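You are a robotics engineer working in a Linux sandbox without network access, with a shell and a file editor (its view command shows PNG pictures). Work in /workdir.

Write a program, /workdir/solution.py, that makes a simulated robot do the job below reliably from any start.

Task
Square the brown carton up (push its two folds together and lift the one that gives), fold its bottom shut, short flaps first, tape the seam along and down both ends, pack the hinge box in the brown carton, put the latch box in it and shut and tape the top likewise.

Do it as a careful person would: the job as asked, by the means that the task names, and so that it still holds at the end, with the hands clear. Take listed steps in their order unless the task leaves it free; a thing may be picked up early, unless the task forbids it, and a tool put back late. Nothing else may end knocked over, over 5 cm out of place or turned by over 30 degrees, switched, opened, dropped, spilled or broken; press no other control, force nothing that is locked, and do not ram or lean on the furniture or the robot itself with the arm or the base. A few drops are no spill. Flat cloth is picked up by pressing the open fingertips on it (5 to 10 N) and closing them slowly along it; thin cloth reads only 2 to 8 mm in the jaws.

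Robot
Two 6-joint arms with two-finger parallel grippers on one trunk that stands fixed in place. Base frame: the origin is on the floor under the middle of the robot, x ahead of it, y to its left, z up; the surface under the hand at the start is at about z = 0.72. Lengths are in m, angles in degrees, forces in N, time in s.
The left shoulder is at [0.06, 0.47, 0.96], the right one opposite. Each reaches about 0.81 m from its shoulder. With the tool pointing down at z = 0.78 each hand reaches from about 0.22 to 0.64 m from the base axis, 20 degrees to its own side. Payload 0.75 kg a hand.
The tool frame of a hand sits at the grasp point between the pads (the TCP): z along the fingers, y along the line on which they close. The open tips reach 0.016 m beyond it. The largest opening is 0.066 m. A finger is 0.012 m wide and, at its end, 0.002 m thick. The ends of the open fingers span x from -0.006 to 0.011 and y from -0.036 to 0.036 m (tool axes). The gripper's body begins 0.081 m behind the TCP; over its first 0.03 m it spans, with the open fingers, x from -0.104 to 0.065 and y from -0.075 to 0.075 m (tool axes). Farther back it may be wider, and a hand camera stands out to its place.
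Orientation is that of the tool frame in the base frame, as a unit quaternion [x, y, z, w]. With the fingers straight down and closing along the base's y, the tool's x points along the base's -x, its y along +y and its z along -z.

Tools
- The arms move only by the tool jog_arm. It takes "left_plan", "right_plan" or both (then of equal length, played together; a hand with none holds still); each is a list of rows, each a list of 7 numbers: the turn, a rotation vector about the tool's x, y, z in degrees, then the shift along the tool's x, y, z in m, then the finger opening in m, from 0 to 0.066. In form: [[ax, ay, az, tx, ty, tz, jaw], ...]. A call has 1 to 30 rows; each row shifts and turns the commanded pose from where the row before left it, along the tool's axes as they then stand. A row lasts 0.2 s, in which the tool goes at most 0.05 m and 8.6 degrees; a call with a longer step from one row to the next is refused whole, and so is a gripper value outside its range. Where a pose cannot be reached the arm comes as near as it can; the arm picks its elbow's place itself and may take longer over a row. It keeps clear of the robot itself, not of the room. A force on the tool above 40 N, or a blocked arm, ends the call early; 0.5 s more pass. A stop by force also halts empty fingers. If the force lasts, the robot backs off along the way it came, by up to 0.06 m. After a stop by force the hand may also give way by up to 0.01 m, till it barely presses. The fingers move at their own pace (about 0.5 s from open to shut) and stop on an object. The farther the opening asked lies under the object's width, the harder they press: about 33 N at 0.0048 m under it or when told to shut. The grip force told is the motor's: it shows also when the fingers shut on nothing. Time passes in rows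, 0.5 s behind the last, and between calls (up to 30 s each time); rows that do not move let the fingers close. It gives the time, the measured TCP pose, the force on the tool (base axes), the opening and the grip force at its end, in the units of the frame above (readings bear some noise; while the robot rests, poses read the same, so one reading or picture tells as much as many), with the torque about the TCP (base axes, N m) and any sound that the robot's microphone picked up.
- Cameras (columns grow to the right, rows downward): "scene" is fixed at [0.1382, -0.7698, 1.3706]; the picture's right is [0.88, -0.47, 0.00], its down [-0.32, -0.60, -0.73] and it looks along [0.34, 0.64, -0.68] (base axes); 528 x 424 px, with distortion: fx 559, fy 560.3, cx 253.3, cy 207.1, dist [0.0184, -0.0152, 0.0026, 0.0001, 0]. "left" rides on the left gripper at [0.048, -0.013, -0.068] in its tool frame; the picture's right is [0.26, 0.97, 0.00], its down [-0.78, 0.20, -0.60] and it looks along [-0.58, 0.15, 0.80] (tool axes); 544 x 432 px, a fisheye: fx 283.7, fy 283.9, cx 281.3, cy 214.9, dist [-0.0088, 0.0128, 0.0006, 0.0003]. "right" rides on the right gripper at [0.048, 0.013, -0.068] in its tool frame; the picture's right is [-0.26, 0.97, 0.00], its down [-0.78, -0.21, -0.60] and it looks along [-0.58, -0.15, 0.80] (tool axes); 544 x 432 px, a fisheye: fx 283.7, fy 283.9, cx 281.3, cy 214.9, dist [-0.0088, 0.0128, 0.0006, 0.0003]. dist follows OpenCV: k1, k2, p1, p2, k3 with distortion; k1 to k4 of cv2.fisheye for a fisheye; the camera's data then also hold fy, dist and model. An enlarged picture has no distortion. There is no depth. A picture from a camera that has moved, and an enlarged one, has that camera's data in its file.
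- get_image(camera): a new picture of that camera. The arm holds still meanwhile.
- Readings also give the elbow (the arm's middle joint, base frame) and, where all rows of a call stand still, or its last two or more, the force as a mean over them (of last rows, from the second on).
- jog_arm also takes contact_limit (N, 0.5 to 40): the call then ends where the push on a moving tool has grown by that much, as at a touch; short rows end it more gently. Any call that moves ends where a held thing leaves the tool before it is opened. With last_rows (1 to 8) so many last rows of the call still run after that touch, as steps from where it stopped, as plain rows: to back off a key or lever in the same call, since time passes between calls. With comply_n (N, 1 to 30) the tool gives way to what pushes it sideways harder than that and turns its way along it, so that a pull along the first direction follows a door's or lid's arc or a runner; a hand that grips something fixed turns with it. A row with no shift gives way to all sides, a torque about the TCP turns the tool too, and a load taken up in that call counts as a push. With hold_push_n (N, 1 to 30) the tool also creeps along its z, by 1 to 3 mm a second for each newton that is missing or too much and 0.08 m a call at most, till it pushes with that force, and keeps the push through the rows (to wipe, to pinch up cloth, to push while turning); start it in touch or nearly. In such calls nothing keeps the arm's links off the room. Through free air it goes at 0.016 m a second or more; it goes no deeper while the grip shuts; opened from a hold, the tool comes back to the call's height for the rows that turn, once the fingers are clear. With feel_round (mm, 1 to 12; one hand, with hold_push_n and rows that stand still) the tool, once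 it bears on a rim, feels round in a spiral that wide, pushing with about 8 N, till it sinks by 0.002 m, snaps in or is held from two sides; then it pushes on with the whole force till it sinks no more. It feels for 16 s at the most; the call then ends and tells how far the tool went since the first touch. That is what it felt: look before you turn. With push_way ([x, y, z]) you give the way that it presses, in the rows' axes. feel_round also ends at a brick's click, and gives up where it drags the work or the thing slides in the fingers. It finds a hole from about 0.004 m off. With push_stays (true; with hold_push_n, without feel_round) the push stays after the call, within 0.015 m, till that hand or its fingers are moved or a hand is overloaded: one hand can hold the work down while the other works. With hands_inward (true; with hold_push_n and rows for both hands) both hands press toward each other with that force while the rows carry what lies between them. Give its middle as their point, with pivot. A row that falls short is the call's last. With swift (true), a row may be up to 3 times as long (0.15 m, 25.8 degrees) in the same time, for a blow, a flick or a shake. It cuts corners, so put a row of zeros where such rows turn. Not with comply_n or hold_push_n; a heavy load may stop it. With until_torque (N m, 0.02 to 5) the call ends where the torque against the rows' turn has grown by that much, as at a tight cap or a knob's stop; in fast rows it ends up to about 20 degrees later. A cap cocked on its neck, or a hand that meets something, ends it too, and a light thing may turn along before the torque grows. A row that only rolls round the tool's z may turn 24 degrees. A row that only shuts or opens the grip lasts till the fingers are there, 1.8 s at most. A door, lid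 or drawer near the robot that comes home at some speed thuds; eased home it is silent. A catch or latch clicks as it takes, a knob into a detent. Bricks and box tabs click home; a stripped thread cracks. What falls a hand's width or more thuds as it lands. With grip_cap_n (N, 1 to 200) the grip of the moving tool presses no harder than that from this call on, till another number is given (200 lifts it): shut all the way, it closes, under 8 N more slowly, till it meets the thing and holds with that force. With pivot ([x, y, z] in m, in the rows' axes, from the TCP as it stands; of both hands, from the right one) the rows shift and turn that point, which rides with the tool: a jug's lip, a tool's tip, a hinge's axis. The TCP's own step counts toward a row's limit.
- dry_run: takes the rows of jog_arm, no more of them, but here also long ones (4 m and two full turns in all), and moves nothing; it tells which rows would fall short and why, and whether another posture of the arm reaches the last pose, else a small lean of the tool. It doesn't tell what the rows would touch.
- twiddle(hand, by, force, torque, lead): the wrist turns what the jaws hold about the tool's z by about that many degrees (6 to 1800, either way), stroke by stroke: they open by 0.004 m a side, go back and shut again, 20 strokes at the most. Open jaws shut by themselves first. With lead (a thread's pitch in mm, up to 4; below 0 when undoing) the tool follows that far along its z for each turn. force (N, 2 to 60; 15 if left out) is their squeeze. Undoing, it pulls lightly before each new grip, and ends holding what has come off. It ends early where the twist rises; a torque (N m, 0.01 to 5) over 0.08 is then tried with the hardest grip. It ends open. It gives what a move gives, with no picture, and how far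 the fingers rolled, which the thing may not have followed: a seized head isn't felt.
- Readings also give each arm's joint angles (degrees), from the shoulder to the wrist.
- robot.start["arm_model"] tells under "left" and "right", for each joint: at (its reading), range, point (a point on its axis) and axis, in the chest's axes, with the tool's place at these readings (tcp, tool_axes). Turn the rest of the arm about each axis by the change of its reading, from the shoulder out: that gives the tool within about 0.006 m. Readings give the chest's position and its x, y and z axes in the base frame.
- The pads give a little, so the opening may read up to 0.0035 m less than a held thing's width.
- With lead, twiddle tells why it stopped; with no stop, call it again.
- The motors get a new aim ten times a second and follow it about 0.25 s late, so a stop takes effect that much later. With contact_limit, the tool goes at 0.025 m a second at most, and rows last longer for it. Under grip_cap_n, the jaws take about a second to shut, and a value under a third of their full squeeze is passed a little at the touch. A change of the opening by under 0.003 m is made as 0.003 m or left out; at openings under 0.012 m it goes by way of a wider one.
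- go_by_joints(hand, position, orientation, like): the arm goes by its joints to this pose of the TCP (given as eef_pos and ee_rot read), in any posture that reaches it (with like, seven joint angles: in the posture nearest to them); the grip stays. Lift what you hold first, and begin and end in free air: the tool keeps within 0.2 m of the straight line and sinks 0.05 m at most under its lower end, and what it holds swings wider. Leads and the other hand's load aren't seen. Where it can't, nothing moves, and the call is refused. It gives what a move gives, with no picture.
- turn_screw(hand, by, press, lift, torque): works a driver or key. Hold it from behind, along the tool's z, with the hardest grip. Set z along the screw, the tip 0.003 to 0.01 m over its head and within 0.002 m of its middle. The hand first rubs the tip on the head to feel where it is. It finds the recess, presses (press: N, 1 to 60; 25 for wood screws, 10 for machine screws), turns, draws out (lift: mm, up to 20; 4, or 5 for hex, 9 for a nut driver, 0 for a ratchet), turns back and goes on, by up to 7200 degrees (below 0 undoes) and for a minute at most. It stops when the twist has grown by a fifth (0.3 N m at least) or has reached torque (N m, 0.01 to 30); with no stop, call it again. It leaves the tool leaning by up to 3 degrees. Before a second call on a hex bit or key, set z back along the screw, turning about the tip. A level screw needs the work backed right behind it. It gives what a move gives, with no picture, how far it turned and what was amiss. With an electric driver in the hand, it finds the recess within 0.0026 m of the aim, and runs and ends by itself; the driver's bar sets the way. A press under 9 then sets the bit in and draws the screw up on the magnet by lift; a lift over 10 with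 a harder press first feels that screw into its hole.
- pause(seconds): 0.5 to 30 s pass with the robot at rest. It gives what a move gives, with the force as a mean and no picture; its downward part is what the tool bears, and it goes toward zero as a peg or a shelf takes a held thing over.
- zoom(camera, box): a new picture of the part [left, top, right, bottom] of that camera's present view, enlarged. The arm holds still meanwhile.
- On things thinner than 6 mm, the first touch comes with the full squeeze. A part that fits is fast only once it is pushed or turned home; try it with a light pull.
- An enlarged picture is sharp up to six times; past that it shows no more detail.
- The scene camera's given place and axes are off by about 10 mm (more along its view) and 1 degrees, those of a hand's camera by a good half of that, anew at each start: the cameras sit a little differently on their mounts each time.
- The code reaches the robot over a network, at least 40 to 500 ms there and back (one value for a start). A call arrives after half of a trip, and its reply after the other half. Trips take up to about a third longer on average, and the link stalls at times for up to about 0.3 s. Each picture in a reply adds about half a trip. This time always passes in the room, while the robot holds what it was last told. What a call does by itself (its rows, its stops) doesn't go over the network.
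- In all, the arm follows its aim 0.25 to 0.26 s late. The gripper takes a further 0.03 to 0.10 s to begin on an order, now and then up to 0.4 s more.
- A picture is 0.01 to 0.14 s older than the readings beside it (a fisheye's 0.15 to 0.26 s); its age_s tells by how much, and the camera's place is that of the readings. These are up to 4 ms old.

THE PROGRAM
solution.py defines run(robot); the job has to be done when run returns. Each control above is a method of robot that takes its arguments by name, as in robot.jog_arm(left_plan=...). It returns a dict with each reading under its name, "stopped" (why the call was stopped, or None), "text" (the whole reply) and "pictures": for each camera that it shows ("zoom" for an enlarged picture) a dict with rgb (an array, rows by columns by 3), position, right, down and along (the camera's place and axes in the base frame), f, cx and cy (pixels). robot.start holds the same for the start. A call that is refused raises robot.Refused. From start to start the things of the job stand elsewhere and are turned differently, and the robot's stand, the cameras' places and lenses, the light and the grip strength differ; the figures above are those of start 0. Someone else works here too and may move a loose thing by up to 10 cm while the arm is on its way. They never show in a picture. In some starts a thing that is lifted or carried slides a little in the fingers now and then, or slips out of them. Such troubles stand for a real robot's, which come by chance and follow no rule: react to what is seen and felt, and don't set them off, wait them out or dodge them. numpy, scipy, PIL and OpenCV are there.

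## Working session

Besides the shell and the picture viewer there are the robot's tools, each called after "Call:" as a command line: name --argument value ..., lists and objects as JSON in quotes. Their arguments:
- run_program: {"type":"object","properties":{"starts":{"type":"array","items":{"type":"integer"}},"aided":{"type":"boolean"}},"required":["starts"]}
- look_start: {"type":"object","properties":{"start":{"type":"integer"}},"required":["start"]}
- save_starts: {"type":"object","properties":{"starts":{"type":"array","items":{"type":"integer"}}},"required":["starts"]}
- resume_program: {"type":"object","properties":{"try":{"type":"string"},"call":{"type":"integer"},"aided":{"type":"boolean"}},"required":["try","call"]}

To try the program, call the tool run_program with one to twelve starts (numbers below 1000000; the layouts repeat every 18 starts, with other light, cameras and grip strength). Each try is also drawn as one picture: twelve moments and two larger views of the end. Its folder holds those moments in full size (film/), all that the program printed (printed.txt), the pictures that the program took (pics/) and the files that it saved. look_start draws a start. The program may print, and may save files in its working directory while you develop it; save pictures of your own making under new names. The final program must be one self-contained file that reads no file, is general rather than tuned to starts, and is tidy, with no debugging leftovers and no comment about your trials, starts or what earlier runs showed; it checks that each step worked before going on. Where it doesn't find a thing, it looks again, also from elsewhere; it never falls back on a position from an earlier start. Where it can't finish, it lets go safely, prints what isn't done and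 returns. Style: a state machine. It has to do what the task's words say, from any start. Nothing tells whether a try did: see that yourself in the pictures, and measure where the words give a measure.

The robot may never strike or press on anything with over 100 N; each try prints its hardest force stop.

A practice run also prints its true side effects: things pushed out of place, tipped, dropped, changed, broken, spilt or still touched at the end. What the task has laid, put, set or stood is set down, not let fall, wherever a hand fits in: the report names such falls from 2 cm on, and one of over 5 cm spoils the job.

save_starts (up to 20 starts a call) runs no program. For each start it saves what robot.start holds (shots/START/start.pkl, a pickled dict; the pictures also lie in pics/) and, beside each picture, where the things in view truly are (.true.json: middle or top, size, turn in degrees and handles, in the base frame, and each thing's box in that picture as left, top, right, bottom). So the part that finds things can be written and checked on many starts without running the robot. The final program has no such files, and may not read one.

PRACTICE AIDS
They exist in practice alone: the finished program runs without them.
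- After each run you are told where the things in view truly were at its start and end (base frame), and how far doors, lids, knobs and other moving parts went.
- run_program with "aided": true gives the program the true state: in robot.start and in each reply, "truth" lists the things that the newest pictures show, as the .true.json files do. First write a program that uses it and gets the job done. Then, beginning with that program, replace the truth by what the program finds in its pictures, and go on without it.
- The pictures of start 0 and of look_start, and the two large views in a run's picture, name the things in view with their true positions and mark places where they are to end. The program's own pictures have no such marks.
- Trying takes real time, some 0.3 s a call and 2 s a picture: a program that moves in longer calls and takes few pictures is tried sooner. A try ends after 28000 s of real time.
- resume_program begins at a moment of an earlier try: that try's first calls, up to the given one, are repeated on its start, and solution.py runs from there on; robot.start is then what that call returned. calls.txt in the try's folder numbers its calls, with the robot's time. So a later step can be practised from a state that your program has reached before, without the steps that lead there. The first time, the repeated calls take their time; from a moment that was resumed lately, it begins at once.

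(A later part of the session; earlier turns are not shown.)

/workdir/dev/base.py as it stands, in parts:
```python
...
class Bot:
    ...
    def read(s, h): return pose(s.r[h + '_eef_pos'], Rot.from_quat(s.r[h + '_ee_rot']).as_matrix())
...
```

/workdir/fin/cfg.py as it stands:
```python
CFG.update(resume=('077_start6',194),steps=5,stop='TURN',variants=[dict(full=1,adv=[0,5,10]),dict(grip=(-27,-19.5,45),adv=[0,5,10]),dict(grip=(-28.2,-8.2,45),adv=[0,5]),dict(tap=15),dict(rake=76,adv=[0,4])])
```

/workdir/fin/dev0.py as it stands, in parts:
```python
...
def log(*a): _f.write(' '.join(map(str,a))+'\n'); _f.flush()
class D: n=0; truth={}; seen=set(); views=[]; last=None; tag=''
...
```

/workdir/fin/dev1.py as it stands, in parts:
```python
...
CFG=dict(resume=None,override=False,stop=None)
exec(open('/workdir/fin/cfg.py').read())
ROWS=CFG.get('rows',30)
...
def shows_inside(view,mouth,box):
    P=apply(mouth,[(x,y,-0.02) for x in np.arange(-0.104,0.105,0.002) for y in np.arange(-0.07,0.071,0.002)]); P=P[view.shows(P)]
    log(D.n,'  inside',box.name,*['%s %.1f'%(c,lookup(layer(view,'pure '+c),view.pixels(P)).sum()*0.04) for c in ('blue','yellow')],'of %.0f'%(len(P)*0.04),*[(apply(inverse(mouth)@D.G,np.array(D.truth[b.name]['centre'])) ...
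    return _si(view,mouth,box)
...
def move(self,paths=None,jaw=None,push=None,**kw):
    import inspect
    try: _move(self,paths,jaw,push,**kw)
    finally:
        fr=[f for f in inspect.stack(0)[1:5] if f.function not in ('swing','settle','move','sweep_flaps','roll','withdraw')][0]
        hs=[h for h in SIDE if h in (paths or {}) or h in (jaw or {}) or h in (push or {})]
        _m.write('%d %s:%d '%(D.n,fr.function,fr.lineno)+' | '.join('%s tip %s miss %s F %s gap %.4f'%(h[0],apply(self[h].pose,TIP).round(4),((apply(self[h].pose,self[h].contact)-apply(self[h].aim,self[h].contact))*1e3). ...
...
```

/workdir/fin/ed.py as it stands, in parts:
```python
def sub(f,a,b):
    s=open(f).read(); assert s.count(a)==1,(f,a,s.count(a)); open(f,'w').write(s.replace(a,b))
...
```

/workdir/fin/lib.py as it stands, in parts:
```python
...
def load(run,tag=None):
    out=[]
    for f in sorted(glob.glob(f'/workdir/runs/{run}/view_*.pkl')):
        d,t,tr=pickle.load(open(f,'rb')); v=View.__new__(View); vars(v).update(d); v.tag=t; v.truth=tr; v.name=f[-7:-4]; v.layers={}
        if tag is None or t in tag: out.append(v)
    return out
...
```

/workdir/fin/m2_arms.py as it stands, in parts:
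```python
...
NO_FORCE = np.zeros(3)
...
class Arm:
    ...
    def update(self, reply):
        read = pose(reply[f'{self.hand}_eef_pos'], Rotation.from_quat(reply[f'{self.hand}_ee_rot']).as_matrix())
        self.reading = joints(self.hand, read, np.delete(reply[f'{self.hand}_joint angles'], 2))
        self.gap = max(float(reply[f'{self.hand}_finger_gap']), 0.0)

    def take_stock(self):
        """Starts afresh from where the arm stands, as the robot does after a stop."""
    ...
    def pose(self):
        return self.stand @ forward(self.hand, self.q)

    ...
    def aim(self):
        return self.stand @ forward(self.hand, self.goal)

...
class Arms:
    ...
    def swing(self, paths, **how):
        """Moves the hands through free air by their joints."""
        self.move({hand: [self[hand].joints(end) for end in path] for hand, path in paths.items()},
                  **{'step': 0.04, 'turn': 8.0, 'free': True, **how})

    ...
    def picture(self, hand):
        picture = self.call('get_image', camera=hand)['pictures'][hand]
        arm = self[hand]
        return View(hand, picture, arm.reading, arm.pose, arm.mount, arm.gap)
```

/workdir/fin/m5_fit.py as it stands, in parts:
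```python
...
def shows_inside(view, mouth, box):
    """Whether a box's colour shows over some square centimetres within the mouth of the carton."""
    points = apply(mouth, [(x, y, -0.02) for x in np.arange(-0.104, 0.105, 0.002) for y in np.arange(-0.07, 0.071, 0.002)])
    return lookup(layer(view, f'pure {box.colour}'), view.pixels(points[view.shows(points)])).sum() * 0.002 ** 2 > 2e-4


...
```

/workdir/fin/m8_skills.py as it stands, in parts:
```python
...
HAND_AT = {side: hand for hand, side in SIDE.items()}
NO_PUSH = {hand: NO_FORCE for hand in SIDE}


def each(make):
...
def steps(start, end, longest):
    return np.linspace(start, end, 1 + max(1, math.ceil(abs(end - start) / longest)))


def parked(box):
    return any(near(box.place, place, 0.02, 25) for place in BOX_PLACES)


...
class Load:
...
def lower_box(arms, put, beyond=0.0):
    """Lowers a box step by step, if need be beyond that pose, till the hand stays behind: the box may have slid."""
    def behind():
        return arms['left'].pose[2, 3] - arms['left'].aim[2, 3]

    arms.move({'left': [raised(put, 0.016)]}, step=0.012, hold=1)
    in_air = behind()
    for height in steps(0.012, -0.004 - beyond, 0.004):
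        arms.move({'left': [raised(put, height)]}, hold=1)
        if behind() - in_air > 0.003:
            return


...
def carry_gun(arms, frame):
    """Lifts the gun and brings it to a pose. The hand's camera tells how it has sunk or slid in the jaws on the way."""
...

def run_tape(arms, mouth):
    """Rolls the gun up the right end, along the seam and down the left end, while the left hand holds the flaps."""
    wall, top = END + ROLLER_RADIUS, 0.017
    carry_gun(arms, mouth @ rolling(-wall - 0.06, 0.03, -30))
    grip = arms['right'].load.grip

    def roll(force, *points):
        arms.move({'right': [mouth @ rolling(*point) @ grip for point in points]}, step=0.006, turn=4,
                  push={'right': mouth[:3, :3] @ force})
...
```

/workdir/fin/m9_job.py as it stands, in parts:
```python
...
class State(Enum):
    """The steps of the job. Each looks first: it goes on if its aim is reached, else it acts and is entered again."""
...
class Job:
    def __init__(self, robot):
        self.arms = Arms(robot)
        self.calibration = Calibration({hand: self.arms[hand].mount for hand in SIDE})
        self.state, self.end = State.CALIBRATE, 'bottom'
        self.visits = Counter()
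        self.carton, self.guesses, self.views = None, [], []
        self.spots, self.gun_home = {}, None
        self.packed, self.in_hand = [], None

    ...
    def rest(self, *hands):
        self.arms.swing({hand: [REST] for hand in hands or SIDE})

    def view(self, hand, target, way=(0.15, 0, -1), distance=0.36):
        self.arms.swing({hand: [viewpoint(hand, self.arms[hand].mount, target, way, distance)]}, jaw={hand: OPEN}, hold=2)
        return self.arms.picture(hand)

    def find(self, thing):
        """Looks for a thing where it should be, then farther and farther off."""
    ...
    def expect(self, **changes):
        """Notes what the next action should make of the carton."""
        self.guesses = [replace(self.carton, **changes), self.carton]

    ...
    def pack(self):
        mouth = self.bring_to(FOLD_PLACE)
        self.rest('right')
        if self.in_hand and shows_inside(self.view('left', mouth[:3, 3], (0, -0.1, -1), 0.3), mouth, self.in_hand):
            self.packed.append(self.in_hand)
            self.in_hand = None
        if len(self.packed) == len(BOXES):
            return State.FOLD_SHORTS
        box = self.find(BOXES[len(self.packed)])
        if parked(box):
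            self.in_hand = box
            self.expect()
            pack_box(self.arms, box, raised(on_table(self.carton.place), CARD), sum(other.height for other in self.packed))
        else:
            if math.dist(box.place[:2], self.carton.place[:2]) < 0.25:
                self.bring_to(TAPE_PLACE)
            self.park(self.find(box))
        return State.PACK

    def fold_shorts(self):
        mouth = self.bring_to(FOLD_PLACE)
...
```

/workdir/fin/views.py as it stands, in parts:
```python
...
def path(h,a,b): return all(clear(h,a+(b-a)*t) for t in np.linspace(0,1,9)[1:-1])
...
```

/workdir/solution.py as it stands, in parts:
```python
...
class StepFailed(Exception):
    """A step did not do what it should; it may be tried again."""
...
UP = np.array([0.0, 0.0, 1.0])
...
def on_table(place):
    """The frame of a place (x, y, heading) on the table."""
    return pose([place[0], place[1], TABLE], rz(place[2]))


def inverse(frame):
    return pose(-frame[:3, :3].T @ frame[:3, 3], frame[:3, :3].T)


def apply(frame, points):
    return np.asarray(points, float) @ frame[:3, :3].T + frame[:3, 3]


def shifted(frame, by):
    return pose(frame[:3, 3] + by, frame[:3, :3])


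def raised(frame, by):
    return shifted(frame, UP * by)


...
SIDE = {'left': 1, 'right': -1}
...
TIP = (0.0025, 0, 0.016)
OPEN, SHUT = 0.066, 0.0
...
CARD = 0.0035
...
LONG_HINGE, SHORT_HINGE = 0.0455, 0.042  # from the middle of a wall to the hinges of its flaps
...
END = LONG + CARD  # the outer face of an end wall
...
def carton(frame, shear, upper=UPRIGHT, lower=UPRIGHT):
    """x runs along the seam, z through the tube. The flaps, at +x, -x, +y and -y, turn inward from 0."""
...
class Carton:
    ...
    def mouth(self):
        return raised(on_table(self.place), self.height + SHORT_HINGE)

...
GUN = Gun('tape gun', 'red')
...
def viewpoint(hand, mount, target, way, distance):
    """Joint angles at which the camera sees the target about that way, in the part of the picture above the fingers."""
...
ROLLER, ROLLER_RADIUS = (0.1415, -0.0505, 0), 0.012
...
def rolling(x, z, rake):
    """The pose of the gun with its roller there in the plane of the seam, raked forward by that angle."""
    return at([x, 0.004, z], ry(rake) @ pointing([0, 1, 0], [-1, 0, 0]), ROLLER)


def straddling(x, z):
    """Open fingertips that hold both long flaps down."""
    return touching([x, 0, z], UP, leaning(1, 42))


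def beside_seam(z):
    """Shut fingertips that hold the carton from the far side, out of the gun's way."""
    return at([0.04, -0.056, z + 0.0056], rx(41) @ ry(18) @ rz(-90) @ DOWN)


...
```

```bash
cd /workdir/fin; cat ed.py; cat > /tmp/e1.py <<'EOF'
import sys; sys.path.insert(0,'/workdir/fin')
from ed import *
sub('m2_arms.py',"""        self.gap = max(float(reply[f'{self.hand}_finger_gap']), 0.0)
""","""        self.gap = max(float(reply[f'{self.hand}_finger_gap']), 0.0)
        self.torque = np.array(reply[f'{self.hand}_ft_torque'])
""")
s=open('m8_skills.py').read()
i=s.index('def run_tape')
s=s[:i]+'''def roller_push(arm, way):
    """How hard the gun's roller presses that way. The torque about the tool's z tells it with the least friction."""
    gun, axis, tcp = arm.pose @ inverse(arm.load.grip), arm.pose[:3, 2], arm.pose[:3, 3]
    of_weight = np.cross(apply(gun, GUN.middle) - tcp, -GUN.weight * UP)
    return axis @ (arm.torque - of_weight) / (axis @ np.cross(apply(gun, ROLLER) - tcp, -way))


def run_tape(arms, mouth):
    """Rolls the gun up the right end, along the seam and down the left end, while the left hand holds the flaps."""
    wall, top = END + ROLLER_RADIUS, 0.017
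    carry_gun(arms, mouth @ rolling(-wall - 0.06, 0.03, -30))
    grip = arms['right'].load.grip

    def roll(force, *points):
        arms.move({'right': [mouth @ rolling(*point) @ grip for point in points]}, step=0.006, turn=4,
                  push={'right': mouth[:3, :3] @ force})

    def roll_end(side, start, end, rake):
        """The gun gives in the jaws, so the hand goes on against the wall till the tape is pressed hard enough."""
        for x in side * (wall - steps(0, 0.018, 0.003)):
            roll((-7 * side, 0, 0), (x, start, rake))
            if roller_push(arms['right'], -side * mouth[:3, 0]) > STICKING_PUSH:
                break
        roll((-7.5 * side, 0, 0), (x, end, rake))

    arms.swing({'left': [mouth @ straddling(0.06, 0.14), mouth @ straddling(0.02, 0.075)]}, jaw={'left': OPEN})
    arms.move({'left': [mouth @ straddling(0.02, 0.007)]}, step=0.01, push={'left': -11 * UP})
    arms['right'].contact = apply(inverse(grip), ROLLER)
    roll(NO_FORCE, (-wall - 0.02, -0.035, -38), (-wall - 0.004, -0.035, -38))
    roll_end(-1, -0.035, -0.008, -38)
    roll(NO_FORCE, (-wall - 0.003, 0.006, -30), (-0.121, 0.021, -22), (-0.11, 0.024, -14), (-0.1, 0.021, -8))
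    roll((0, 0, -6), (-0.098, top, -8))
    roll((1, 0, -6), (-0.055, top, 3))
    arms.move({'left': [mouth @ straddling(0.02, 0.015), mouth @ straddling(0.03, 0.05)]}, step=0.008, push={'left': NO_FORCE})
    arms.swing({'left': [mouth @ beside_seam(0.04)]}, jaw={'left': SHUT})
    arms.move({'left': [mouth @ beside_seam(0.007)]}, step=0.008, push={'left': -9 * UP})
    roll((1, 0, -6), (-0.01, top, 10), (0.03, top, 18), (0.07, top, 27), (0.102, top, 34))
    roll(NO_FORCE, (0.113, 0.019, 40), (0.125, 0.015, 46), (wall + 0.006, 0.002, 52), (wall + 0.006, -0.012, 52))
    roll_end(1, -0.013, -0.035, 52)
    roll(NO_FORCE, (wall, -0.035, 52), (wall + 0.015, -0.035, 48))
    roll(NO_FORCE, (wall + 0.035, 0, 30), (wall + 0.035, 0.05, 10), (wall + 0.03, 0.11, 0))
    arms['right'].contact = TIP
    held = arms['left'].aim
    arms.move({'left': [held, held, shifted(held, [0.02, 0.05, 0.08])]}, push={'left': NO_FORCE})

'''
open('m8_skills.py','w').write(s)
sub('m8_skills.py',"NO_PUSH = {hand: NO_FORCE for hand in SIDE}\n","NO_PUSH = {hand: NO_FORCE for hand in SIDE}\nSTICKING_PUSH = 5.2  # what the roller needs to make the tape hold on a wall\n")
sub('m8_skills.py',"""    in_air = behind()
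""","""    in_air = behind()
    if in_air > 0.016:
        raise StepFailed('the box has met something on its way down')
""")
sub('m9_job.py',"""        self.rest('right')
        if self.in_hand and shows_inside(self.view('left', mouth[:3, 3], (0, -0.1, -1), 0.3), mouth, self.in_hand):
            self.packed.append(self.in_hand)
            self.in_hand = None
        if len(self.packed) == len(BOXES):
            return State.FOLD_SHORTS
        box = self.find(BOXES[len(self.packed)])
        if parked(box):
            self.in_hand = box
            self.expect()
            pack_box(self.arms, box, raised(on_table(self.carton.place), CARD), sum(other.height for other in self.packed))
""","""        if len(self.packed) == len(BOXES):
            return State.FOLD_SHORTS
        self.rest('right')
        box = BOXES[len(self.packed)]
        if box == self.lifted and shows_inside(self.view('left', mouth[:3, 3], (0, -0.1, -1), 0.3), mouth, box):
            self.packed.append(box)
            return State.PACK
        box = self.find(box)
        if parked(box):
            self.lifted = box
            self.expect()
            pack_box(self.arms, box, raised(on_table(self.carton.place), CARD), sum(other.height for other in self.packed))
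            self.packed.append(box)
""")
sub('m9_job.py',"self.packed, self.in_hand = [], None","self.packed, self.lifted = [], None")
sub('m5_fit.py',"* 0.002 ** 2 > 2e-4","* 0.002 ** 2 > 4e-5")
sub('m5_fit.py',"Whether a box's colour shows over some square centimetres within","Whether a box's colour shows within")
EOF
python3 /tmp/e1.py; cat > x9.py <<'EOF'
_rp=roller_push
def roller_push(arm,way):
    r=_rp(arm,way); log(D.n,'   push %.1f gap %.1f'%(r,arm.gap*1e3)); return r
_pb=pack_box
def pack_box(arms,box,floor,filled):
    _pb(arms,box,floor,filled)
    m=raised(floor,2*SHORT_HINGE-CARD)
    arms.swing({'left':[viewpoint('left',arms['left'].mount,m[:3,3],(0,-0.1,-1),0.3)]},jaw={'left':OPEN},hold=2)
    shows_inside(arms.picture('left'),m,box)
_lb=lower_box
def lower_box(arms,put,beyond=0.0):
    _lb(arms,put,beyond); log(D.n,'   lowered: aim %.1f pose %.1f'%((arms['left'].aim[2,3]-put[2,3])*1e3,(arms['left'].pose[2,3]-put[2,3])*1e3))
_tg=Job.take_gun
def take_gun(self,gun,grip):
    _tg(self,gun,grip); log(D.n,'   grasp',D.last['right_grasp_force'])
Job.take_gun=take_gun
EOF
echo "CFG.update()" > cfg.py; ./mk.sh dev0.py dev1.py x9.py; grep -n "ON_BOTTOM\b.*=\|SHORT_HINGE.*=" m4*.py | head; python3 -c "import ast;ast.parse(open('../solution.py').read())"; cat L.sh
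```

```text
def sub(f,a,b):
    s=open(f).read(); assert s.count(a)==1,(f,a,s.count(a)); open(f,'w').write(s.replace(a,b))
def cut(f,a,b,new):
    s=open(f).read(); i=s.index(a); j=s.index(b,i) if b else len(s); open(f,'w').write(s[:i]+new+s[j:])
6:LONG_HINGE, SHORT_HINGE = 0.0455, 0.042  # from the middle of a wall to the hinges of its flaps
39:ON_SIDE, ON_FLAPS, ON_BOTTOM = SHORT + CARD, LONG_HINGE + FLAP, LONG_HINGE + CARD / 2  # heights of the carton's middle
#!/bin/bash
# L.sh START [RUN] : log of a run, shortened
cd /workdir/runs; n=${2:-$(ls -d [0-9]*|tail -1|cut -d_ -f1)}; for d in ${n}_start${1:-*}; do echo "== $d"; grep -v -E '^\s+(File "solution.py", line [0-9]+, in (run|step|move)|~|try: _|job.step|_step|self.state =)' $d/log.txt | grep -v -E '^\s+[~^]+$' | tr -s ' ' | cut -c1-150; done
```

Call:
run_program --starts '[6,7,8,9,10,11]' --aided true

```text
start 6: the program did not end by itself; ended at 647 s after 299 calls; force stops 0; side effects: none; picture: runs/086_start6/film.png
truly, at the start (base frame, m): brown carton middle [0.42, -0.185, 0.722], turned -90.0 degrees; hinge box middle [0.41, 0.122, 0.734], turned 110.0 degrees; brown carton inside top [0.38, -0.185, 0.798], turned -90.0 degrees; latch box middle [0.557, 0.009, 0.737], turned 130.0 degrees; brown carton back wall middle [0.42, -0.335, 0.731], turned to 178.0 degrees (shut 90.0, open 0.0); brown carton right wall middle [0.42, -0.37, 0.724], turned to 2.0 degrees (shut 90.0, open 0.0); brown carton back bottom flap middle [0.336, -0.335, 0.731], turned to 0.0 degrees (shut 90.0, open 0.0); brown carton back top flap middle [0.504, -0.335, 0.731], turned to 0.0 degrees (shut 90.0, open 0.0); brown carton right bottom flap middle [0.34, -0.37, 0.724], turned to -0.0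 degrees (shut 90.0, open 0.0); brown carton right top flap middle [0.5, -0.37, 0.724], turned to -0.0 degrees (shut 90.0, open 0.0); brown carton left wall middle [0.42, -0.15, 0.728], turned to 2.0 degrees (shut 90.0, open 0.0); brown carton front bottom flap middle [0.336, -0.185, 0.722], turned to 0.0 degrees (shut 90.0, open 0.0); brown carton front top flap middle [0.504, -0.185, 0.722], turned to 0.0 degrees (shut 90.0, open 0.0); brown carton left bottom flap middle [0.34, -0.15, 0.728], turned to 0.0 degrees (shut 90.0, open 0.0); brown carton left top flap middle [0.5, -0.15, 0.728], turned to 0.0 degrees (shut 90.0, open 0.0); red tape gun middle [0.454, -0.606, 0.749], turned 10.0 degrees
truly, at the end (base frame, m): brown carton middle [0.429, 0.032, 0.767], turned -90.0 degrees; hinge box middle [0.54, 0.3, 0.734], turned 135.0 degrees; latch box middle [0.306, 0.33, 0.737], turned 0.0 degrees; brown carton left top flap middle [0.352, 0.144, 0.847], turned to 0.0 degrees (shut 90.0, open 0.0); red tape gun middle [0.441, -0.552, 0.749], turned 7.0 degrees; brown carton front top flap middle [0.455, 0.032, 0.841], turned to -42.9 degrees (shut 90.0, open 0.0); brown carton left wall middle [0.352, 0.144, 0.767], turned to 89.8 degrees (shut 90.0, open 0.0); brown carton right top flap middle [0.351, -0.08, 0.847], turned to 0.0 degrees (shut 90.0, open 0.0); brown carton right wall middle [0.351, -0.08, 0.767], turned to 89.8 degrees (shut 90.0, open 0.0); brown carton left bottom flap middle [0.352, 0.105, 0.726], turned to 89.8 degrees (shut 90.0, open 0.0); brown carton back top flap middle [0.248, 0.032, 0.841], turned to -44.0 degrees (shut 90.0, open 0.0); brown carton front bottom flap middle [0.39, 0.032, 0.722], turned to 90.1 degrees (shut 90.0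, open 0.0); folding rule middle [0.83, 0.21, 0.737], turned -92.0 degrees; brown carton right bottom flap middle [0.351, -0.042, 0.726], turned to 89.8 degrees (shut 90.0, open 0.0)
truly, parts that move: brown carton back wall turns from 90 (shut) to 0 (open) degrees: 178 at the start, 45 to 178 on the way, 90.2 at the end; brown carton right wall turns from 90 (shut) to 0 (open) degrees: 2 at the start, 2 to 135 on the way, 89.8 at the end; brown carton back bottom flap turns from 90 (shut) to 0 (open) degrees: 0 at the start, -50.4 to 90.6 on the way, 90 at the end; brown carton back top flap turns from 90 (shut) to 0 (open) degrees: 0 at the start, -79.2 to 4.4 on the way, -44 at the end; brown carton right bottom flap turns from 90 (shut) to 0 (open) degrees: -0 at the start, -0 to 144.2 on the way, 89.8 at the end; brown carton right top flap turns from 90 (shut) to 0 (open) degrees: -0 at the start, -0 to -0 on the way, 0 at the end; brown carton left wall turns from 90 (shut) to 0 (open) degrees: 2 at the start, 2 to 135 on the way, 89.8 at the end; brown carton front bottom flap turns from 90 (shut) to 0 (open) degrees: 0 at the start, -41.9 to 90.6 on the way, 90.1 at the end

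start 7: the program ran to its end; ended at 1135 s after 444 calls; force stops 0; side effects: none; picture: runs/086_start7/film.png
truly, at the start (base frame, m): hinge box middle [0.353, 0.098, 0.734], turned 70.0 degrees; brown carton inside top [0.416, -0.151, 0.798], turned -89.0 degrees; latch box middle [0.459, 0.125, 0.737], turned 69.0 degrees; brown carton back bottom flap middle [0.375, -0.301, 0.731], turned to 0.0 degrees (shut 90.0, open 0.0); brown carton front bottom flap middle [0.372, -0.152, 0.722], turned to 0.0 degrees (shut 90.0, open 0.0); brown carton left bottom flap middle [0.376, -0.116, 0.728], turned to 0.0 degrees (shut 90.0, open 0.0); brown carton back wall middle [0.458, -0.3, 0.731], turned to 178.0 degrees (shut 90.0, open 0.0); brown carton left wall middle [0.455, -0.115, 0.728], turned to 2.0 degrees (shut 90.0, open 0.0); brown carton right bottom flap middle [0.379, -0.337, 0.724], turned to -0.0 degrees (shut 90.0, open 0.0); brown carton right wall middle [0.459, -0.335, 0.724], turned to 2.0 degrees (shut 90.0, open 0.0); brown carton back top flap middle [0.542, -0.299, 0.731], turned to 0.0 degrees (shut 90.0, open 0.0); brown carton left top flap middle [0.535, -0.114, 0.728], turned to 0.0 degrees (shut 90.0, open 0.0); brown carton front top flap middle [0.54, -0.149, 0.722], turned to 0.0 degrees (shut 90.0, open 0.0); brown carton right top flap middle [0.539, -0.334, 0.724], turned to -0.0 degrees (shut 90.0, open 0.0); leaflet middle [0.731, -0.306, 0.853], turned -92.0 degrees
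truly, at the end (base frame, m): brown carton middle [0.411, -0.086, 0.767], turned -48.0 degrees; brown carton right top flap middle [0.404, -0.192, 0.809], turned to 90.0 degrees (shut 90.0, open 0.0); brown carton right wall middle [0.43, -0.22, 0.767], turned to 89.9 degrees (shut 90.0, open 0.0); brown carton back top flap middle [0.326, -0.163, 0.813], turned to 90.1 degrees (shut 90.0, open 0.0); red tape gun middle [0.375, -0.584, 0.749], turned 20.0 degrees; brown carton back wall middle [0.298, -0.189, 0.767], turned to 90.1 degrees (shut 90.0, open 0.0); brown carton front top flap middle [0.383, -0.111, 0.813], turned to 90.3 degrees (shut 90.0, open 0.0); brown carton left top flap middle [0.305, -0.083, 0.809], turned to 90.0 degrees (shut 90.0, open 0.0); brown carton left wall middle [0.279, -0.055, 0.767], turned to 89.9 degrees (shut 90.0, open 0.0); leaflet middle [0.731, -0.306, 0.853], turned -92.0 degrees
truly, parts that move: brown carton back bottom flap turns from 90 (shut) to 0 (open) degrees: 0 at the start, -49.3 to 90.7 on the way, 90 at the end; brown carton front bottom flap turns from 90 (shut) to 0 (open) degrees: 0 at the start, -41.6 to 90.6 on the way, 90 at the end; brown carton left bottom flap turns from 90 (shut) to 0 (open) degrees: 0 at the start, 0 to 144.4 on the way, 89.7 at the end; brown carton back wall turns from 90 (shut) to 0 (open) degrees: 178 at the start, 45 to 178 on the way, 90.1 at the end; brown carton left wall turns from 90 (shut) to 0 (open) degrees: 2 at the start, 2 to 135 on the way, 89.9 at the end; brown carton right bottom flap turns from 90 (shut) to 0 (open) degrees: -0 at the start, -0 to 144 on the way, 89.7 at the end; brown carton right wall turns from 90 (shut) to 0 (open) degrees: 2 at the start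, 2 to 135 on the way, 89.9 at the end; brown carton back top flap turns from 90 (shut) to 0 (open) degrees: 0 at the start, -76.1 to 91.1 on the way, 90.1 at the end

start 8: the program ran to its end; ended at 1448 s after 562 calls; force stops 0; side effects: none; picture: runs/086_start8/film.png
truly, at the start (base frame, m): brown carton middle [0.419, -0.008, 0.722], turned -69.0 degrees; hinge box middle [0.316, 0.32, 0.734], turned 80.0 degrees; brown carton inside top [0.382, -0.022, 0.798], turned -69.0 degrees; latch box middle [0.416, 0.204, 0.737], turned -90.0 degrees; brown carton left bottom flap middle [0.332, -0.004, 0.728], turned to 0.0 degrees (shut 90.0, open 0.0); brown carton front bottom flap middle [0.341, -0.038, 0.722], turned to 0.0 degrees (shut 90.0, open 0.0); brown carton back bottom flap middle [0.396, -0.178, 0.731], turned to 0.0 degrees (shut 90.0, open 0.0); brown carton left wall middle [0.406, 0.025, 0.728], turned to 2.0 degrees (shut 90.0, open 0.0); brown carton left top flap middle [0.481, 0.054, 0.728], turned to 0.0 degrees (shut 90.0, open 0.0); brown carton back wall middle [0.474, -0.147, 0.731], turned to 178.0 degrees (shut 90.0, open 0.0); brown carton front top flap middle [0.497, 0.023, 0.722], turned to 0.0 degrees (shut 90.0, open 0.0); brown carton back top flap middle [0.552, -0.117, 0.731], turned to 0.0 degrees (shut 90.0, open 0.0)
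truly, at the end (base frame, m): brown carton middle [0.415, -0.084, 0.767], turned -48.0 degrees; latch box middle [0.363, -0.13, 0.768], turned -139.0 degrees; brown carton right top flap middle [0.407, -0.19, 0.811], turned to 87.2 degrees (shut 90.0, open 0.0); brown carton back top flap middle [0.323, -0.166, 0.836], turned to 52.9 degrees (shut 90.0, open 0.0); brown carton right wall middle [0.432, -0.219, 0.767], turned to 89.9 degrees (shut 90.0, open 0.0); red tape gun middle [0.404, -0.612, 0.747], turned 62.0 degrees; brown carton back wall middle [0.3, -0.187, 0.767], turned to 90.1 degrees (shut 90.0, open 0.0); brown carton front top flap middle [0.392, -0.105, 0.836], turned to 52.8 degrees (shut 90.0, open 0.0); brown carton right bottom flap middle [0.407, -0.19, 0.725], turned to 89.7 degrees (shut 90.0, open 0.0); brown carton left top flap middle [0.308, -0.081, 0.811], turned to 87.2 degrees (shut 90.0, open 0.0); brown carton left wall middle [0.283, -0.052, 0.767], turned to 89.9 degrees (shut 90.0, open 0.0)
truly, parts that move: brown carton left bottom flap turns from 90 (shut) to 0 (open) degrees: 0 at the start, 0 to 144.3 on the way, 89.7 at the end; brown carton front bottom flap turns from 90 (shut) to 0 (open) degrees: 0 at the start, -40 to 90.7 on the way, 90 at the end; brown carton back bottom flap turns from 90 (shut) to 0 (open) degrees: 0 at the start, -48.3 to 90.7 on the way, 90 at the end; brown carton left wall turns from 90 (shut) to 0 (open) degrees: 2 at the start, 2 to 135 on the way, 89.9 at the end; brown carton left top flap turns from 90 (shut) to 0 (open) degrees: 0 at the start, 0 to 144.3 on the way, 87.2 at the end; brown carton back wall turns from 90 (shut) to 0 (open) degrees: 178 at the start, 45 to 178 on the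 way, 90.1 at the end; brown carton front top flap turns from 90 (shut) to 0 (open) degrees: 0 at the start, -77.7 to 91.1 on the way, 52.8 at the end; brown carton back top flap turns from 90 (shut) to 0 (open) degrees: 0 at the start, -76.3 to 91.1 on the way, 52.9 at the end
While taping the seam: the arm was stopped: stopped in row 15 (right hand): the held thing left the tool; the commanded pose is now the measured one.
While taping the seam: the tape gun lies upside down.
While taping the seam: the tape gun lies upside down.
While taping the seam: the tape gun lies upside down.
While taping the seam: the tape gun lies upside down.
While taping the seam: the tape gun lies upside down.
While taping the seam: the tape gun lies upside down.
While taping the seam: the tape gun lies upside down.
While taping the seam: the tape gun lies upside down.
Not done: taping the seam (at work on the top) and the steps after it.
While putting the tape gun back: the tape gun lies upside down.
While putting the tape gun back: the tape gun lies upside down.
While putting the tape gun back: the tape gun lies upside down.
While putting the tape gun back: the tape gun lies upside down.
While putting the tape gun back: the tape gun lies upside down.
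While putting the tape gun back: the tape gun lies upside down.
While putting the tape gun back: the tape gun lies upside down.
While putting the tape gun back: the tape gun lies upside down.
Not done: putting the tape gun back (at work on the top) and the steps after it.

start 9: the simulator could not run this start; take another

start 10: the program ran to its end; ended at 1231 s after 446 calls; force stops 0; side effects: none; picture: runs/086_start10/film.png
truly, at the start (base frame, m): brown carton middle [0.312, -0.051, 0.722], turned -81.0 degrees; hinge box middle [0.292, 0.144, 0.734], turned 69.0 degrees; brown carton inside top [0.273, -0.058, 0.798], turned -81.0 degrees; latch box middle [0.577, 0.053, 0.737], turned -109.0 degrees; brown carton back top flap middle [0.418, -0.187, 0.731], turned to 0.0 degrees (shut 90.0, open 0.0); brown carton back wall middle [0.335, -0.2, 0.731], turned to 178.0 degrees (shut 90.0, open 0.0); brown carton right top flap middle [0.42, -0.222, 0.724], turned to -0.0 degrees (shut 90.0, open 0.0); brown carton right wall middle [0.341, -0.234, 0.724], turned to 2.0 degrees (shut 90.0, open 0.0); brown carton left top flap middle [0.386, -0.004, 0.728], turned to 0.0 degrees (shut 90.0, open 0.0); brown carton back bottom flap middle [0.252, -0.212, 0.731], turned to 0.0 degrees (shut 90.0, open 0.0); brown carton right bottom flap middle [0.262, -0.247, 0.724], turned to -0.0 degrees (shut 90.0, open 0.0); brown carton front top flap middle [0.395, -0.038, 0.722], turned to 0.0 degrees (shut 90.0, open 0.0); brown carton left wall middle [0.307, -0.017, 0.728], turned to 2.0 degrees (shut 90.0, open 0.0); brown carton front bottom flap middle [0.229, -0.064, 0.722], turned to 0.0 degrees (shut 90.0, open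 0.0); brown carton left bottom flap middle [0.228, -0.029, 0.728], turned to 0.0 degrees (shut 90.0, open 0.0); leaflet middle [0.716, -0.256, 0.853], turned -89.0 degrees
truly, at the end (base frame, m): brown carton middle [0.411, -0.079, 0.767], turned -46.0 degrees; brown carton right top flap middle [0.407, -0.185, 0.809], turned to 90.0 degrees (shut 90.0, open 0.0); brown carton right wall middle [0.434, -0.213, 0.767], turned to 89.8 degrees (shut 90.0, open 0.0); brown carton back top flap middle [0.328, -0.159, 0.813], turned to 90.1 degrees (shut 90.0, open 0.0); red tape gun middle [0.421, -0.591, 0.749], turned 1.0 degrees; brown carton back wall middle [0.301, -0.186, 0.767], turned to 90.2 degrees (shut 90.0, open 0.0); brown carton front top flap middle [0.384, -0.105, 0.813], turned to 90.3 degrees (shut 90.0, open 0.0); brown carton left top flap middle [0.305, -0.079, 0.809], turned to 90.0 degrees (shut 90.0, open 0.0); leaflet middle [0.716, -0.256, 0.853], turned -89.0 degrees; brown carton left wall middle [0.278, -0.052, 0.767], turned to 89.8 degrees (shut 90.0, open 0.0)
truly, parts that move: brown carton back top flap turns from 90 (shut) to 0 (open) degrees: 0 at the start, -77.3 to 91 on the way, 90.1 at the end; brown carton back wall turns from 90 (shut) to 0 (open) degrees: 178 at the start, 45 to 178 on the way, 90.2 at the end; brown carton right top flap turns from 90 (shut) to 0 (open) degrees: -0 at the start, -0 to 144.2 on the way, 90 at the end; brown carton right wall turns from 90 (shut) to 0 (open) degrees: 2 at the start, 2 to 135 on the way, 89.8 at the end; brown carton left top flap turns from 90 (shut) to 0 (open) degrees: 0 at the start, 0 to 144.6 on the way, 90 at the end; brown carton back bottom flap turns from 90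 (shut) to 0 (open) degrees: 0 at the start, -49.7 to 90.5 on the way, 90 at the end; brown carton right bottom flap turns from 90 (shut) to 0 (open) degrees: -0 at the start, -0 to 143.9 on the way, 89.7 at the end; brown carton front top flap turns from 90 (shut) to 0 (open) degrees: 0 at the start, -75.4 to 91 on the way, 90.3 at the end

start 11: the program ran to its end; ended at 1035 s after 461 calls; force stops 1, the hardest at 40 N; side effects: none; picture: runs/086_start11/film.png
truly, at the start (base frame, m): brown carton middle [0.274, -0.051, 0.722], turned -81.0 degrees; hinge box middle [0.229, 0.2, 0.734], turned 72.0 degrees; brown carton inside top [0.235, -0.057, 0.798], turned -81.0 degrees; latch box middle [0.402, 0.185, 0.737], turned -114.0 degrees; brown carton back wall middle [0.298, -0.199, 0.731], turned to 178.0 degrees (shut 90.0, open 0.0); brown carton back top flap middle [0.38, -0.186, 0.731], turned to 0.0 degrees (shut 90.0, open 0.0); brown carton front top flap middle [0.357, -0.038, 0.722], turned to 0.0 degrees (shut 90.0, open 0.0); brown carton left wall middle [0.269, -0.016, 0.728], turned to 2.0 degrees (shut 90.0, open 0.0); brown carton left top flap middle [0.348, -0.004, 0.728], turned to 0.0 degrees (shut 90.0, open 0.0); brown carton back bottom flap middle [0.215, -0.212, 0.731], turned to 0.0 degrees (shut 90.0, open 0.0); brown carton front bottom flap middle [0.192, -0.064, 0.722], turned to 0.0 degrees (shut 90.0, open 0.0); brown carton left bottom flap middle [0.19, -0.029, 0.728], turned to 0.0 degrees (shut 90.0, open 0.0); leaflet middle [0.694, -0.255, 0.853], turned -97.0 degrees; red tape gun middle [0.377, -0.516, 0.749], turned 36.0 degrees
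truly, at the end (base frame, m): brown carton middle [0.414, -0.084, 0.767], turned -47.0 degrees; red tape gun middle [0.377, -0.517, 0.749], turned 36.0 degrees; brown carton right top flap middle [0.409, -0.19, 0.809], turned to 90.0 degrees (shut 90.0, open 0.0); brown carton right wall middle [0.435, -0.218, 0.767], turned to 89.8 degrees (shut 90.0, open 0.0); brown carton back top flap middle [0.33, -0.163, 0.813], turned to 90.1 degrees (shut 90.0, open 0.0); brown carton back wall middle [0.302, -0.189, 0.767], turned to 90.2 degrees (shut 90.0, open 0.0); brown carton front top flap middle [0.386, -0.11, 0.813], turned to 90.3 degrees (shut 90.0, open 0.0); brown carton left top flap middle [0.308, -0.083, 0.809], turned to 90.0 degrees (shut 90.0, open 0.0); leaflet middle [0.694, -0.255, 0.853], turned -97.0 degrees; brown carton left wall middle [0.282, -0.055, 0.767], turned to 89.8 degrees (shut 90.0, open 0.0)
truly, parts that move: brown carton back wall turns from 90 (shut) to 0 (open) degrees: 178 at the start, 45 to 178 on the way, 90.2 at the end; brown carton back top flap turns from 90 (shut) to 0 (open) degrees: 0 at the start, -76.2 to 90.9 on the way, 90.1 at the end; brown carton front top flap turns from 90 (shut) to 0 (open) degrees: 0 at the start, -76.9 to 90.9 on the way, 90.3 at the end; brown carton left wall turns from 90 (shut) to 0 (open) degrees: 2 at the start, 2 to 135 on the way, 89.8 at the end; brown carton left top flap turns from 90 (shut) to 0 (open) degrees: 0 at the start, 0 to 144.2 on the way, 90 at the end; brown carton back bottom flap turns from 90 (shut) to 0 (open) degrees: 0 at the start, -50.6 to 90.8 on the way, 90 at the end; brown carton front bottom flap turns from 90 (shut) to 0 (open) degrees: 0 at the start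, -42.6 to 90.8 on the way, 90 at the end; brown carton left bottom flap turns from 90 (shut) to 0 (open) degrees: 0 at the start, 0 to 144.3 on the way, 89.7 at the end
While squaring the carton up: the arm was stopped: stopped in row 5 (left hand): the force on the tool passed its limit at 40 N (the readings are from after the stop); the commanded pose is now the measured one.
```

```bash
cd /workdir/runs; tail -5 086_start6/log.txt; cat 086_start6/printed.txt | tail -5; tail -3 086_start6/calls.txt | cut -c1-200; for s in 6 7 8 10 11; do echo == $s; grep -E "!!|push|grasp|tints|inside|lowered|held|  h " 086_start$s/log.txt | cut -c1-130 | tr -s ' ' | uniq | head -50; done
```

```text
287   carton x 0.3481 y 0.0301 h 90.1 z 0.047 sh 90.0 S -0 1 L 1 1 q 0.99 err 1.2 0.4 h -0.4 sh -0 F -0 1 0 0
[287] SPREAD/top t=
[293] SPREAD/top t=635.6
296   carton x 0.3507 y 0.0304 h 89.6 z 0.047 sh 89.6 S -1 1 L -44 -47 q 0.99 err 1.6 -0.0 h -0.4 sh 0 F -1 1 -0 -4
[296] PACK/top t=
297 643.2 s jog_arm
298 646.1 s jog_arm
299 646.4 s get_image
== 6
37 held hinge box [ 2 -1 11] tilt 0 gap 0.0476
45 lowered: aim -4.0 pose -2.1
58 held latch box [ 2 1 16] tilt 0 gap 0.0447
66 lowered: aim -4.0 pose 0.3
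95 held red tape gun [-45 18 4] tilt 0 gap 0.0217
95 grasp 22.2
216 held red tape gun [ 31 -16 26] tilt 0 gap 0.0220
216 grasp 21.9
219 held red tape gun [ 29 -17 30] tilt 8 gap 0.0217
225 push 4.7 gap 22.0
226 push 4.0 gap 22.0
227 push 4.7 gap 22.3
228 push 4.5 gap 22.9
229 push 5.2 gap 23.2
230 push 6.5 gap 23.2
242 push 1.9 gap 22.0
243 push 2.7 gap 22.6
244 push 2.9 gap 22.9
245 push 3.8 gap 22.9
246 push 4.8 gap 22.9
247 push 5.8 gap 23.2
 h 250 heard: snap
255 held red tape gun [ 34 -17 31] tilt 2 gap 0.0217
 tints [0.51 0.52 0.55]
== 7
35 held latch box [-2 1 13] tilt 0 gap 0.0443
43 lowered: aim -4.0 pose -3.4
56 held hinge box [ 1 0 13] tilt 0 gap 0.0477
64 lowered: aim -4.0 pose -0.1
93 held red tape gun [-43 17 3] tilt 0 gap 0.0217
93 grasp 32.6
214 held red tape gun [ 34 -16 27] tilt 0 gap 0.0217
214 grasp 33.0
218 held red tape gun [ 28 -17 28] tilt 92 gap 0.0217
223 push 5.2 gap 22.0
224 push 5.8 gap 22.0
236 held red tape gun [ 32 -17 28] tilt 89 gap 0.0220
236 push 3.7 gap 22.0
237 push 4.2 gap 22.0
238 push 4.9 gap 22.0
239 push 5.4 gap 22.3
 h 242 heard: snap
245 held red tape gun [ 33 -18 33] tilt 7 gap 0.0217
 tints [0.41 0.55 0.48]
298 held hinge box [15 0 11] tilt 0 gap 0.0477
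307 lowered: aim -4.0 pose 0.9
311 inside hinge box blue 6.3 yellow 0.0 of 286 [ -2. -3. -66.] [ 265. -197. -67.]
324 held latch box [15 0 9] tilt 0 gap 0.0443
334 lowered: aim -8.0 pose -2.5
338 inside latch box blue 0.0 yellow 5.1 of 290 [ -1. -3. -66.] [ 1. -6. -36.]
384 held red tape gun [ 32 -17 25] tilt 0 gap 0.0217
384 grasp 33.4
388 held red tape gun [ 27 -17 24] tilt 91 gap 0.0217
393 push 4.0 gap 21.7
394 push 4.2 gap 22.0
395 push 5.7 gap 22.0
407 held red tape gun [ 31 -18 24] tilt 90 gap 0.0220
407 push 3.9 gap 22.0
408 push 4.5 gap 22.0
409 push 5.0 gap 22.3
410 push 5.0 gap 22.3
411 push 5.0 gap 22.9
412 push 5.8 gap 22.9
 h 415 heard: snap
418 held red tape gun [ 33 -17 29] tilt 5 gap 0.0217
 tints [0.42 0.52 0.56]
437 held red tape gun [-46 16 4] tilt 0 gap 0.0217
437 grasp 32.8
== 8
35 held hinge box [ 1 -2 11] tilt 0 gap 0.0477
37 held hinge box [ 0 2 11] tilt 1 gap 0.0477
43 lowered: aim -4.0 pose -2.2
56 held latch box [ 0 -3 15] tilt 0 gap 0.0445
64 lowered: aim -4.0 pose -0.9
93 held red tape gun [-46 16 4] tilt 0 gap 0.0217
93 grasp 24.0
214 held red tape gun [ 27 -17 20] tilt 0 gap 0.0218
214 grasp 24.4
218 held red tape gun [ 35 -15 29] tilt 96 gap 0.0218
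223 push 4.4 gap 21.8
224 push 4.3 gap 22.0
225 push 5.0 gap 22.1
226 push 5.8 gap 22.3
238 push 2.8 gap 22.1
239 push 2.4 gap 22.3
240 push 3.3 gap 22.5
241 push 3.1 gap 22.8
242 held red tape gun [ 34 -12 33] tilt 90 gap 0.0230
242 push 4.5 gap 23.0
243 push 4.8 gap 23.1
244 push 5.2 gap 23.2
 h 247 heard: snap
250 held red tape gun [ 32 -17 29] tilt 7 gap 0.0220
 h 251 heard: thud
 !! 251 While taping the seam: the arm was stopped: stopped in row 15 (right hand): the held thing left the tool; the commanded p
 tints [0.45 0.53 0.47]
303 held hinge box [18 -1 8] tilt 0 gap 0.0477
312 lowered: aim -4.0 pose -0.7
316 inside hinge box blue 8.0 yellow 0.0 of 298 [ 1. -3. -66.] [ 273. -193. -67.]
329 held latch box [16 -2 10] tilt 0 gap 0.0445
339 lowered: aim -8.0 pose -2.1
343 inside latch box blue 0.0 yellow 5.2 of 298 [ 2. -5. -66.] [ 2. -7. -35.]
386 locate tape gun [ 0.406 -0.605 61.639] err 7.1 1.2 -0.4 !! true [ 0.399 -0.606 62.015] z 0.747 tilt 176 tipped True
 !! 386 While taping the seam: the tape gun lies upside down.
399 locate tape gun [ 0.407 -0.606 61.55 ] err 7.6 0.3 -0.5 !! true [ 0.399 -0.606 62.015] z 0.747 tilt 176 tipped True
 !! 399 While taping the seam: the tape gun lies upside down.
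412 locate tape gun [ 0.406 -0.605 61.929] err 6.6 1.1 -0.1 !! true [ 0.399 -0.606 62.015] z 0.747 tilt 176 tipped True
 !! 412 While taping the seam: the tape gun lies upside down.
425 locate tape gun [ 0.406 -0.606 61.822] err 6.8 0.8 -0.2 !! true [ 0.399 -0.606 62.015] z 0.747 tilt 176 tipped True
 !! 425 While taping the seam: the tape gun lies upside down.
438 locate tape gun [ 0.407 -0.606 61.481] err 7.9 0.7 -0.5 !! true [ 0.399 -0.606 62.015] z 0.747 tilt 176 tipped True
 !! 438 While taping the seam: the tape gun lies upside down.
451 locate tape gun [ 0.407 -0.606 61.814] err 7.3 0.7 -0.2 !! true [ 0.399 -0.606 62.015] z 0.747 tilt 176 tipped True
 !! 451 While taping the seam: the tape gun lies upside down.
464 locate tape gun [ 0.407 -0.605 61.849] err 7.3 1.3 -0.2 !! true [ 0.399 -0.606 62.015] z 0.747 tilt 176 tipped True
 !! 464 While taping the seam: the tape gun lies upside down.
477 locate tape gun [ 0.407 -0.606 61.625] err 7.4 0.7 -0.4 !! true [ 0.399 -0.606 62.015] z 0.747 tilt 176 tipped True
 !! 477 While taping the seam: the tape gun lies upside down.
 !! 482 Not done: taping the seam (at work on the top) and the steps after it.
== 10
30 locate latch box [ 0.571 0.052 70.839] err -7.1 1.3 0.3 !! true [ 0.579 0.051 -109.468] z 0.737 tilt 0 tipped False
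37 held hinge box [ 1 2 12] tilt 0 gap 0.0476
40 held hinge box [-3 -1 11] tilt 1 gap 0.0476
45 lowered: aim -4.0 pose -1.5
65 lowered: aim 0.0 pose 4.2
94 held red tape gun [-44 16 2] tilt 0 gap 0.0218
94 grasp 21.4
208 locate tape gun [ 0.431 -0.55 7.71 ] err 5.1 0.8 0.3 !! true [ 0.426 -0.551 7.363] z 0.749 tilt 0 tipped False
215 held red tape gun [ 28 -18 21] tilt 0 gap 0.0218
215 grasp 21.0
219 held red tape gun [ 31 -16 27] tilt 96 gap 0.0218
224 push 4.7 gap 22.1
225 push 4.7 gap 22.1
226 push 5.5 gap 22.1
238 push 1.6 gap 22.1
239 push 2.1 gap 22.4
240 push 2.0 gap 22.8
241 held red tape gun [ 30 -13 31] tilt 89 gap 0.0231
241 push 2.8 gap 23.1
242 push 4.7 gap 23.1
243 push 5.7 gap 23.1
 h 246 heard: snap
249 held red tape gun [ 28 -17 27] tilt 7 gap 0.0218
 tints [0.45 0.55 0.5 ]
302 held hinge box [16 -2 9] tilt 0 gap 0.0476
306 held hinge box [15 2 10] tilt 0 gap 0.0476
311 lowered: aim -4.0 pose 0.7
315 inside hinge box blue 7.9 yellow 0.0 of 294 [ 2. -4. -66.] [ 266. -194. -67.]
328 held latch box [15 -2 11] tilt 0 gap 0.0445
337 lowered: aim -4.0 pose -0.0
341 inside latch box blue 0.0 yellow 4.6 of 294 [ 2. -4. -67.] [ 0. -8. -36.]
377 carton x 0.3558 y -0.1309 h 133.1 z 0.047 sh 89.4 S 90 87 L 53 54 q 1.0 err 3.1 -1.2 h 0.1 sh 0 F 3 -0 -0 1 !! (np.float64(0
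380 locate tape gun [ 0.437 -0.55 7.246] err 5.1 -0.3 0.9 !! true [ 0.432 -0.55 6.363] z 0.749 tilt 0 tipped False
387 held red tape gun [ 29 -17 21] tilt 0 gap 0.0218
387 grasp 20.7
389 held red tape gun [ 27 -18 26] tilt 7 gap 0.0218
391 held red tape gun [ 33 -16 27] tilt 96 gap 0.0218
396 push 4.3 gap 22.1
397 push 4.7 gap 22.1
398 push 5.7 gap 22.4
408 held red tape gun [ 29 -17 27] tilt 89 gap 0.0221
410 push 3.3 gap 22.4
411 held red tape gun [ 31 -13 32] tilt 88 gap 0.0228
411 push 3.2 gap 22.8
412 push 3.6 gap 23.1
413 push 4.5 gap 23.1
414 push 5.7 gap 23.1
 h 417 heard: snap
420 held red tape gun [ 30 -18 27] tilt 7 gap 0.0221
 tints [0.46 0.56 0.53]
== 11
45 lowered: aim -4.0 pose 1.3
58 held latch box [ 1 1 13] tilt 0 gap 0.0445
66 lowered: aim -4.0 pose -2.7
95 held red tape gun [-42 17 3] tilt 0 gap 0.0218
95 grasp 22.9
 !! 137 While squaring the carton up: the arm was stopped: stopped in row 5 (left hand): the force on the tool passed its limit a
145 carton x 0.4086 y -0.0330 h 92.6 z 0.079 sh 2.8 S 0 0 L 0 0 q 0.21 1.0 err 2.5 -0.3 h 5.3 sh -1 F 0 -0 0 0 !! (np.float64(-0
148 carton x 0.4085 y -0.0326 h 92.4 z 0.079 sh 2.6 S 0 0 L 0 0 q 0.99 err 2.1 -12.8 h 0.3 sh -1 F 0 -0 0 -0 !! (np.float64(-0.1
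226 locate tape gun [ 0.428 -0.548 8.932] err 6.4 1.1 0.5 !! true [ 0.422 -0.549 8.41 ] z 0.749 tilt 0 tipped False
228 again 1.00 1.00 err 6.4 0.3 0.3 !! true [ 0.422 -0.549 8.41 ] z 0.749 tilt 0 tipped False
231 again 1.00 1.00 err 6.4 -0.0 0.5 !! true [ 0.422 -0.549 8.41 ] z 0.749 tilt 0 tipped False
233 held red tape gun [ 26 -18 20] tilt 0 gap 0.0218
233 grasp 23.0
237 held red tape gun [ 32 -16 26] tilt 96 gap 0.0218
242 push 3.7 gap 21.8
243 push 4.4 gap 22.1
244 push 5.2 gap 22.1
254 held red tape gun [ 27 -17 27] tilt 89 gap 0.0221
256 push 3.3 gap 22.3
257 push 3.5 gap 22.5
258 push 3.1 gap 22.9
259 push 3.9 gap 23.1
260 push 5.3 gap 23.1
261 held red tape gun [ 30 -13 31] tilt 89 gap 0.0231
 h 263 heard: snap
266 held red tape gun [ 28 -17 30] tilt 7 gap 0.0218
 tints [0.37 0.56 0.52]
319 held hinge box [17 -1 11] tilt 0 gap 0.0477
326 lowered: aim 4.0 pose 7.3
330 inside hinge box blue 1.7 yellow 0.0 of 286 [ -3. -5. -66.] [ 270. -188. -67.]
343 held latch box [17 -1 11] tilt 0 gap 0.0445
352 lowered: aim -4.0 pose 2.8
356 inside latch box blue 0.0 yellow 1.2 of 291 [ -2. -5. -66.] [ 1. -7. -35.]
395 locate tape gun [ 0.437 -0.549 8.366] err 6.4 1.1 1.0 !! true [ 0.431 -0.55 7.41 ] z 0.749 tilt 0 tipped False
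397 again 1.00 1.00 err 6.2 0.4 1.0 !! true [ 0.431 -0.55 7.41 ] z 0.749 tilt 0 tipped False
400 again 1.00 1.00 err 6.4 -0.3 0.9 !! true [ 0.431 -0.55 7.41 ] z 0.749 tilt 0 tipped False
402 held red tape gun [ 27 -17 19] tilt 0 gap 0.0218
402 grasp 22.7
406 held red tape gun [ 33 -16 24] tilt 95 gap 0.0218
411 push 4.3 gap 21.8
412 push 5.4 gap 22.1
422 held red tape gun [ 29 -16 25] tilt 89 gap 0.0221
424 push 3.7 gap 22.3
425 push 3.8 gap 22.5
426 push 4.1 gap 22.9
427 push 3.5 gap 23.1
428 push 5.0 gap 23.1
429 push 5.6 gap 23.3
 h 432 heard: snap
432 held red tape gun [ 33 -11 28] tilt 90 gap 0.0231
```

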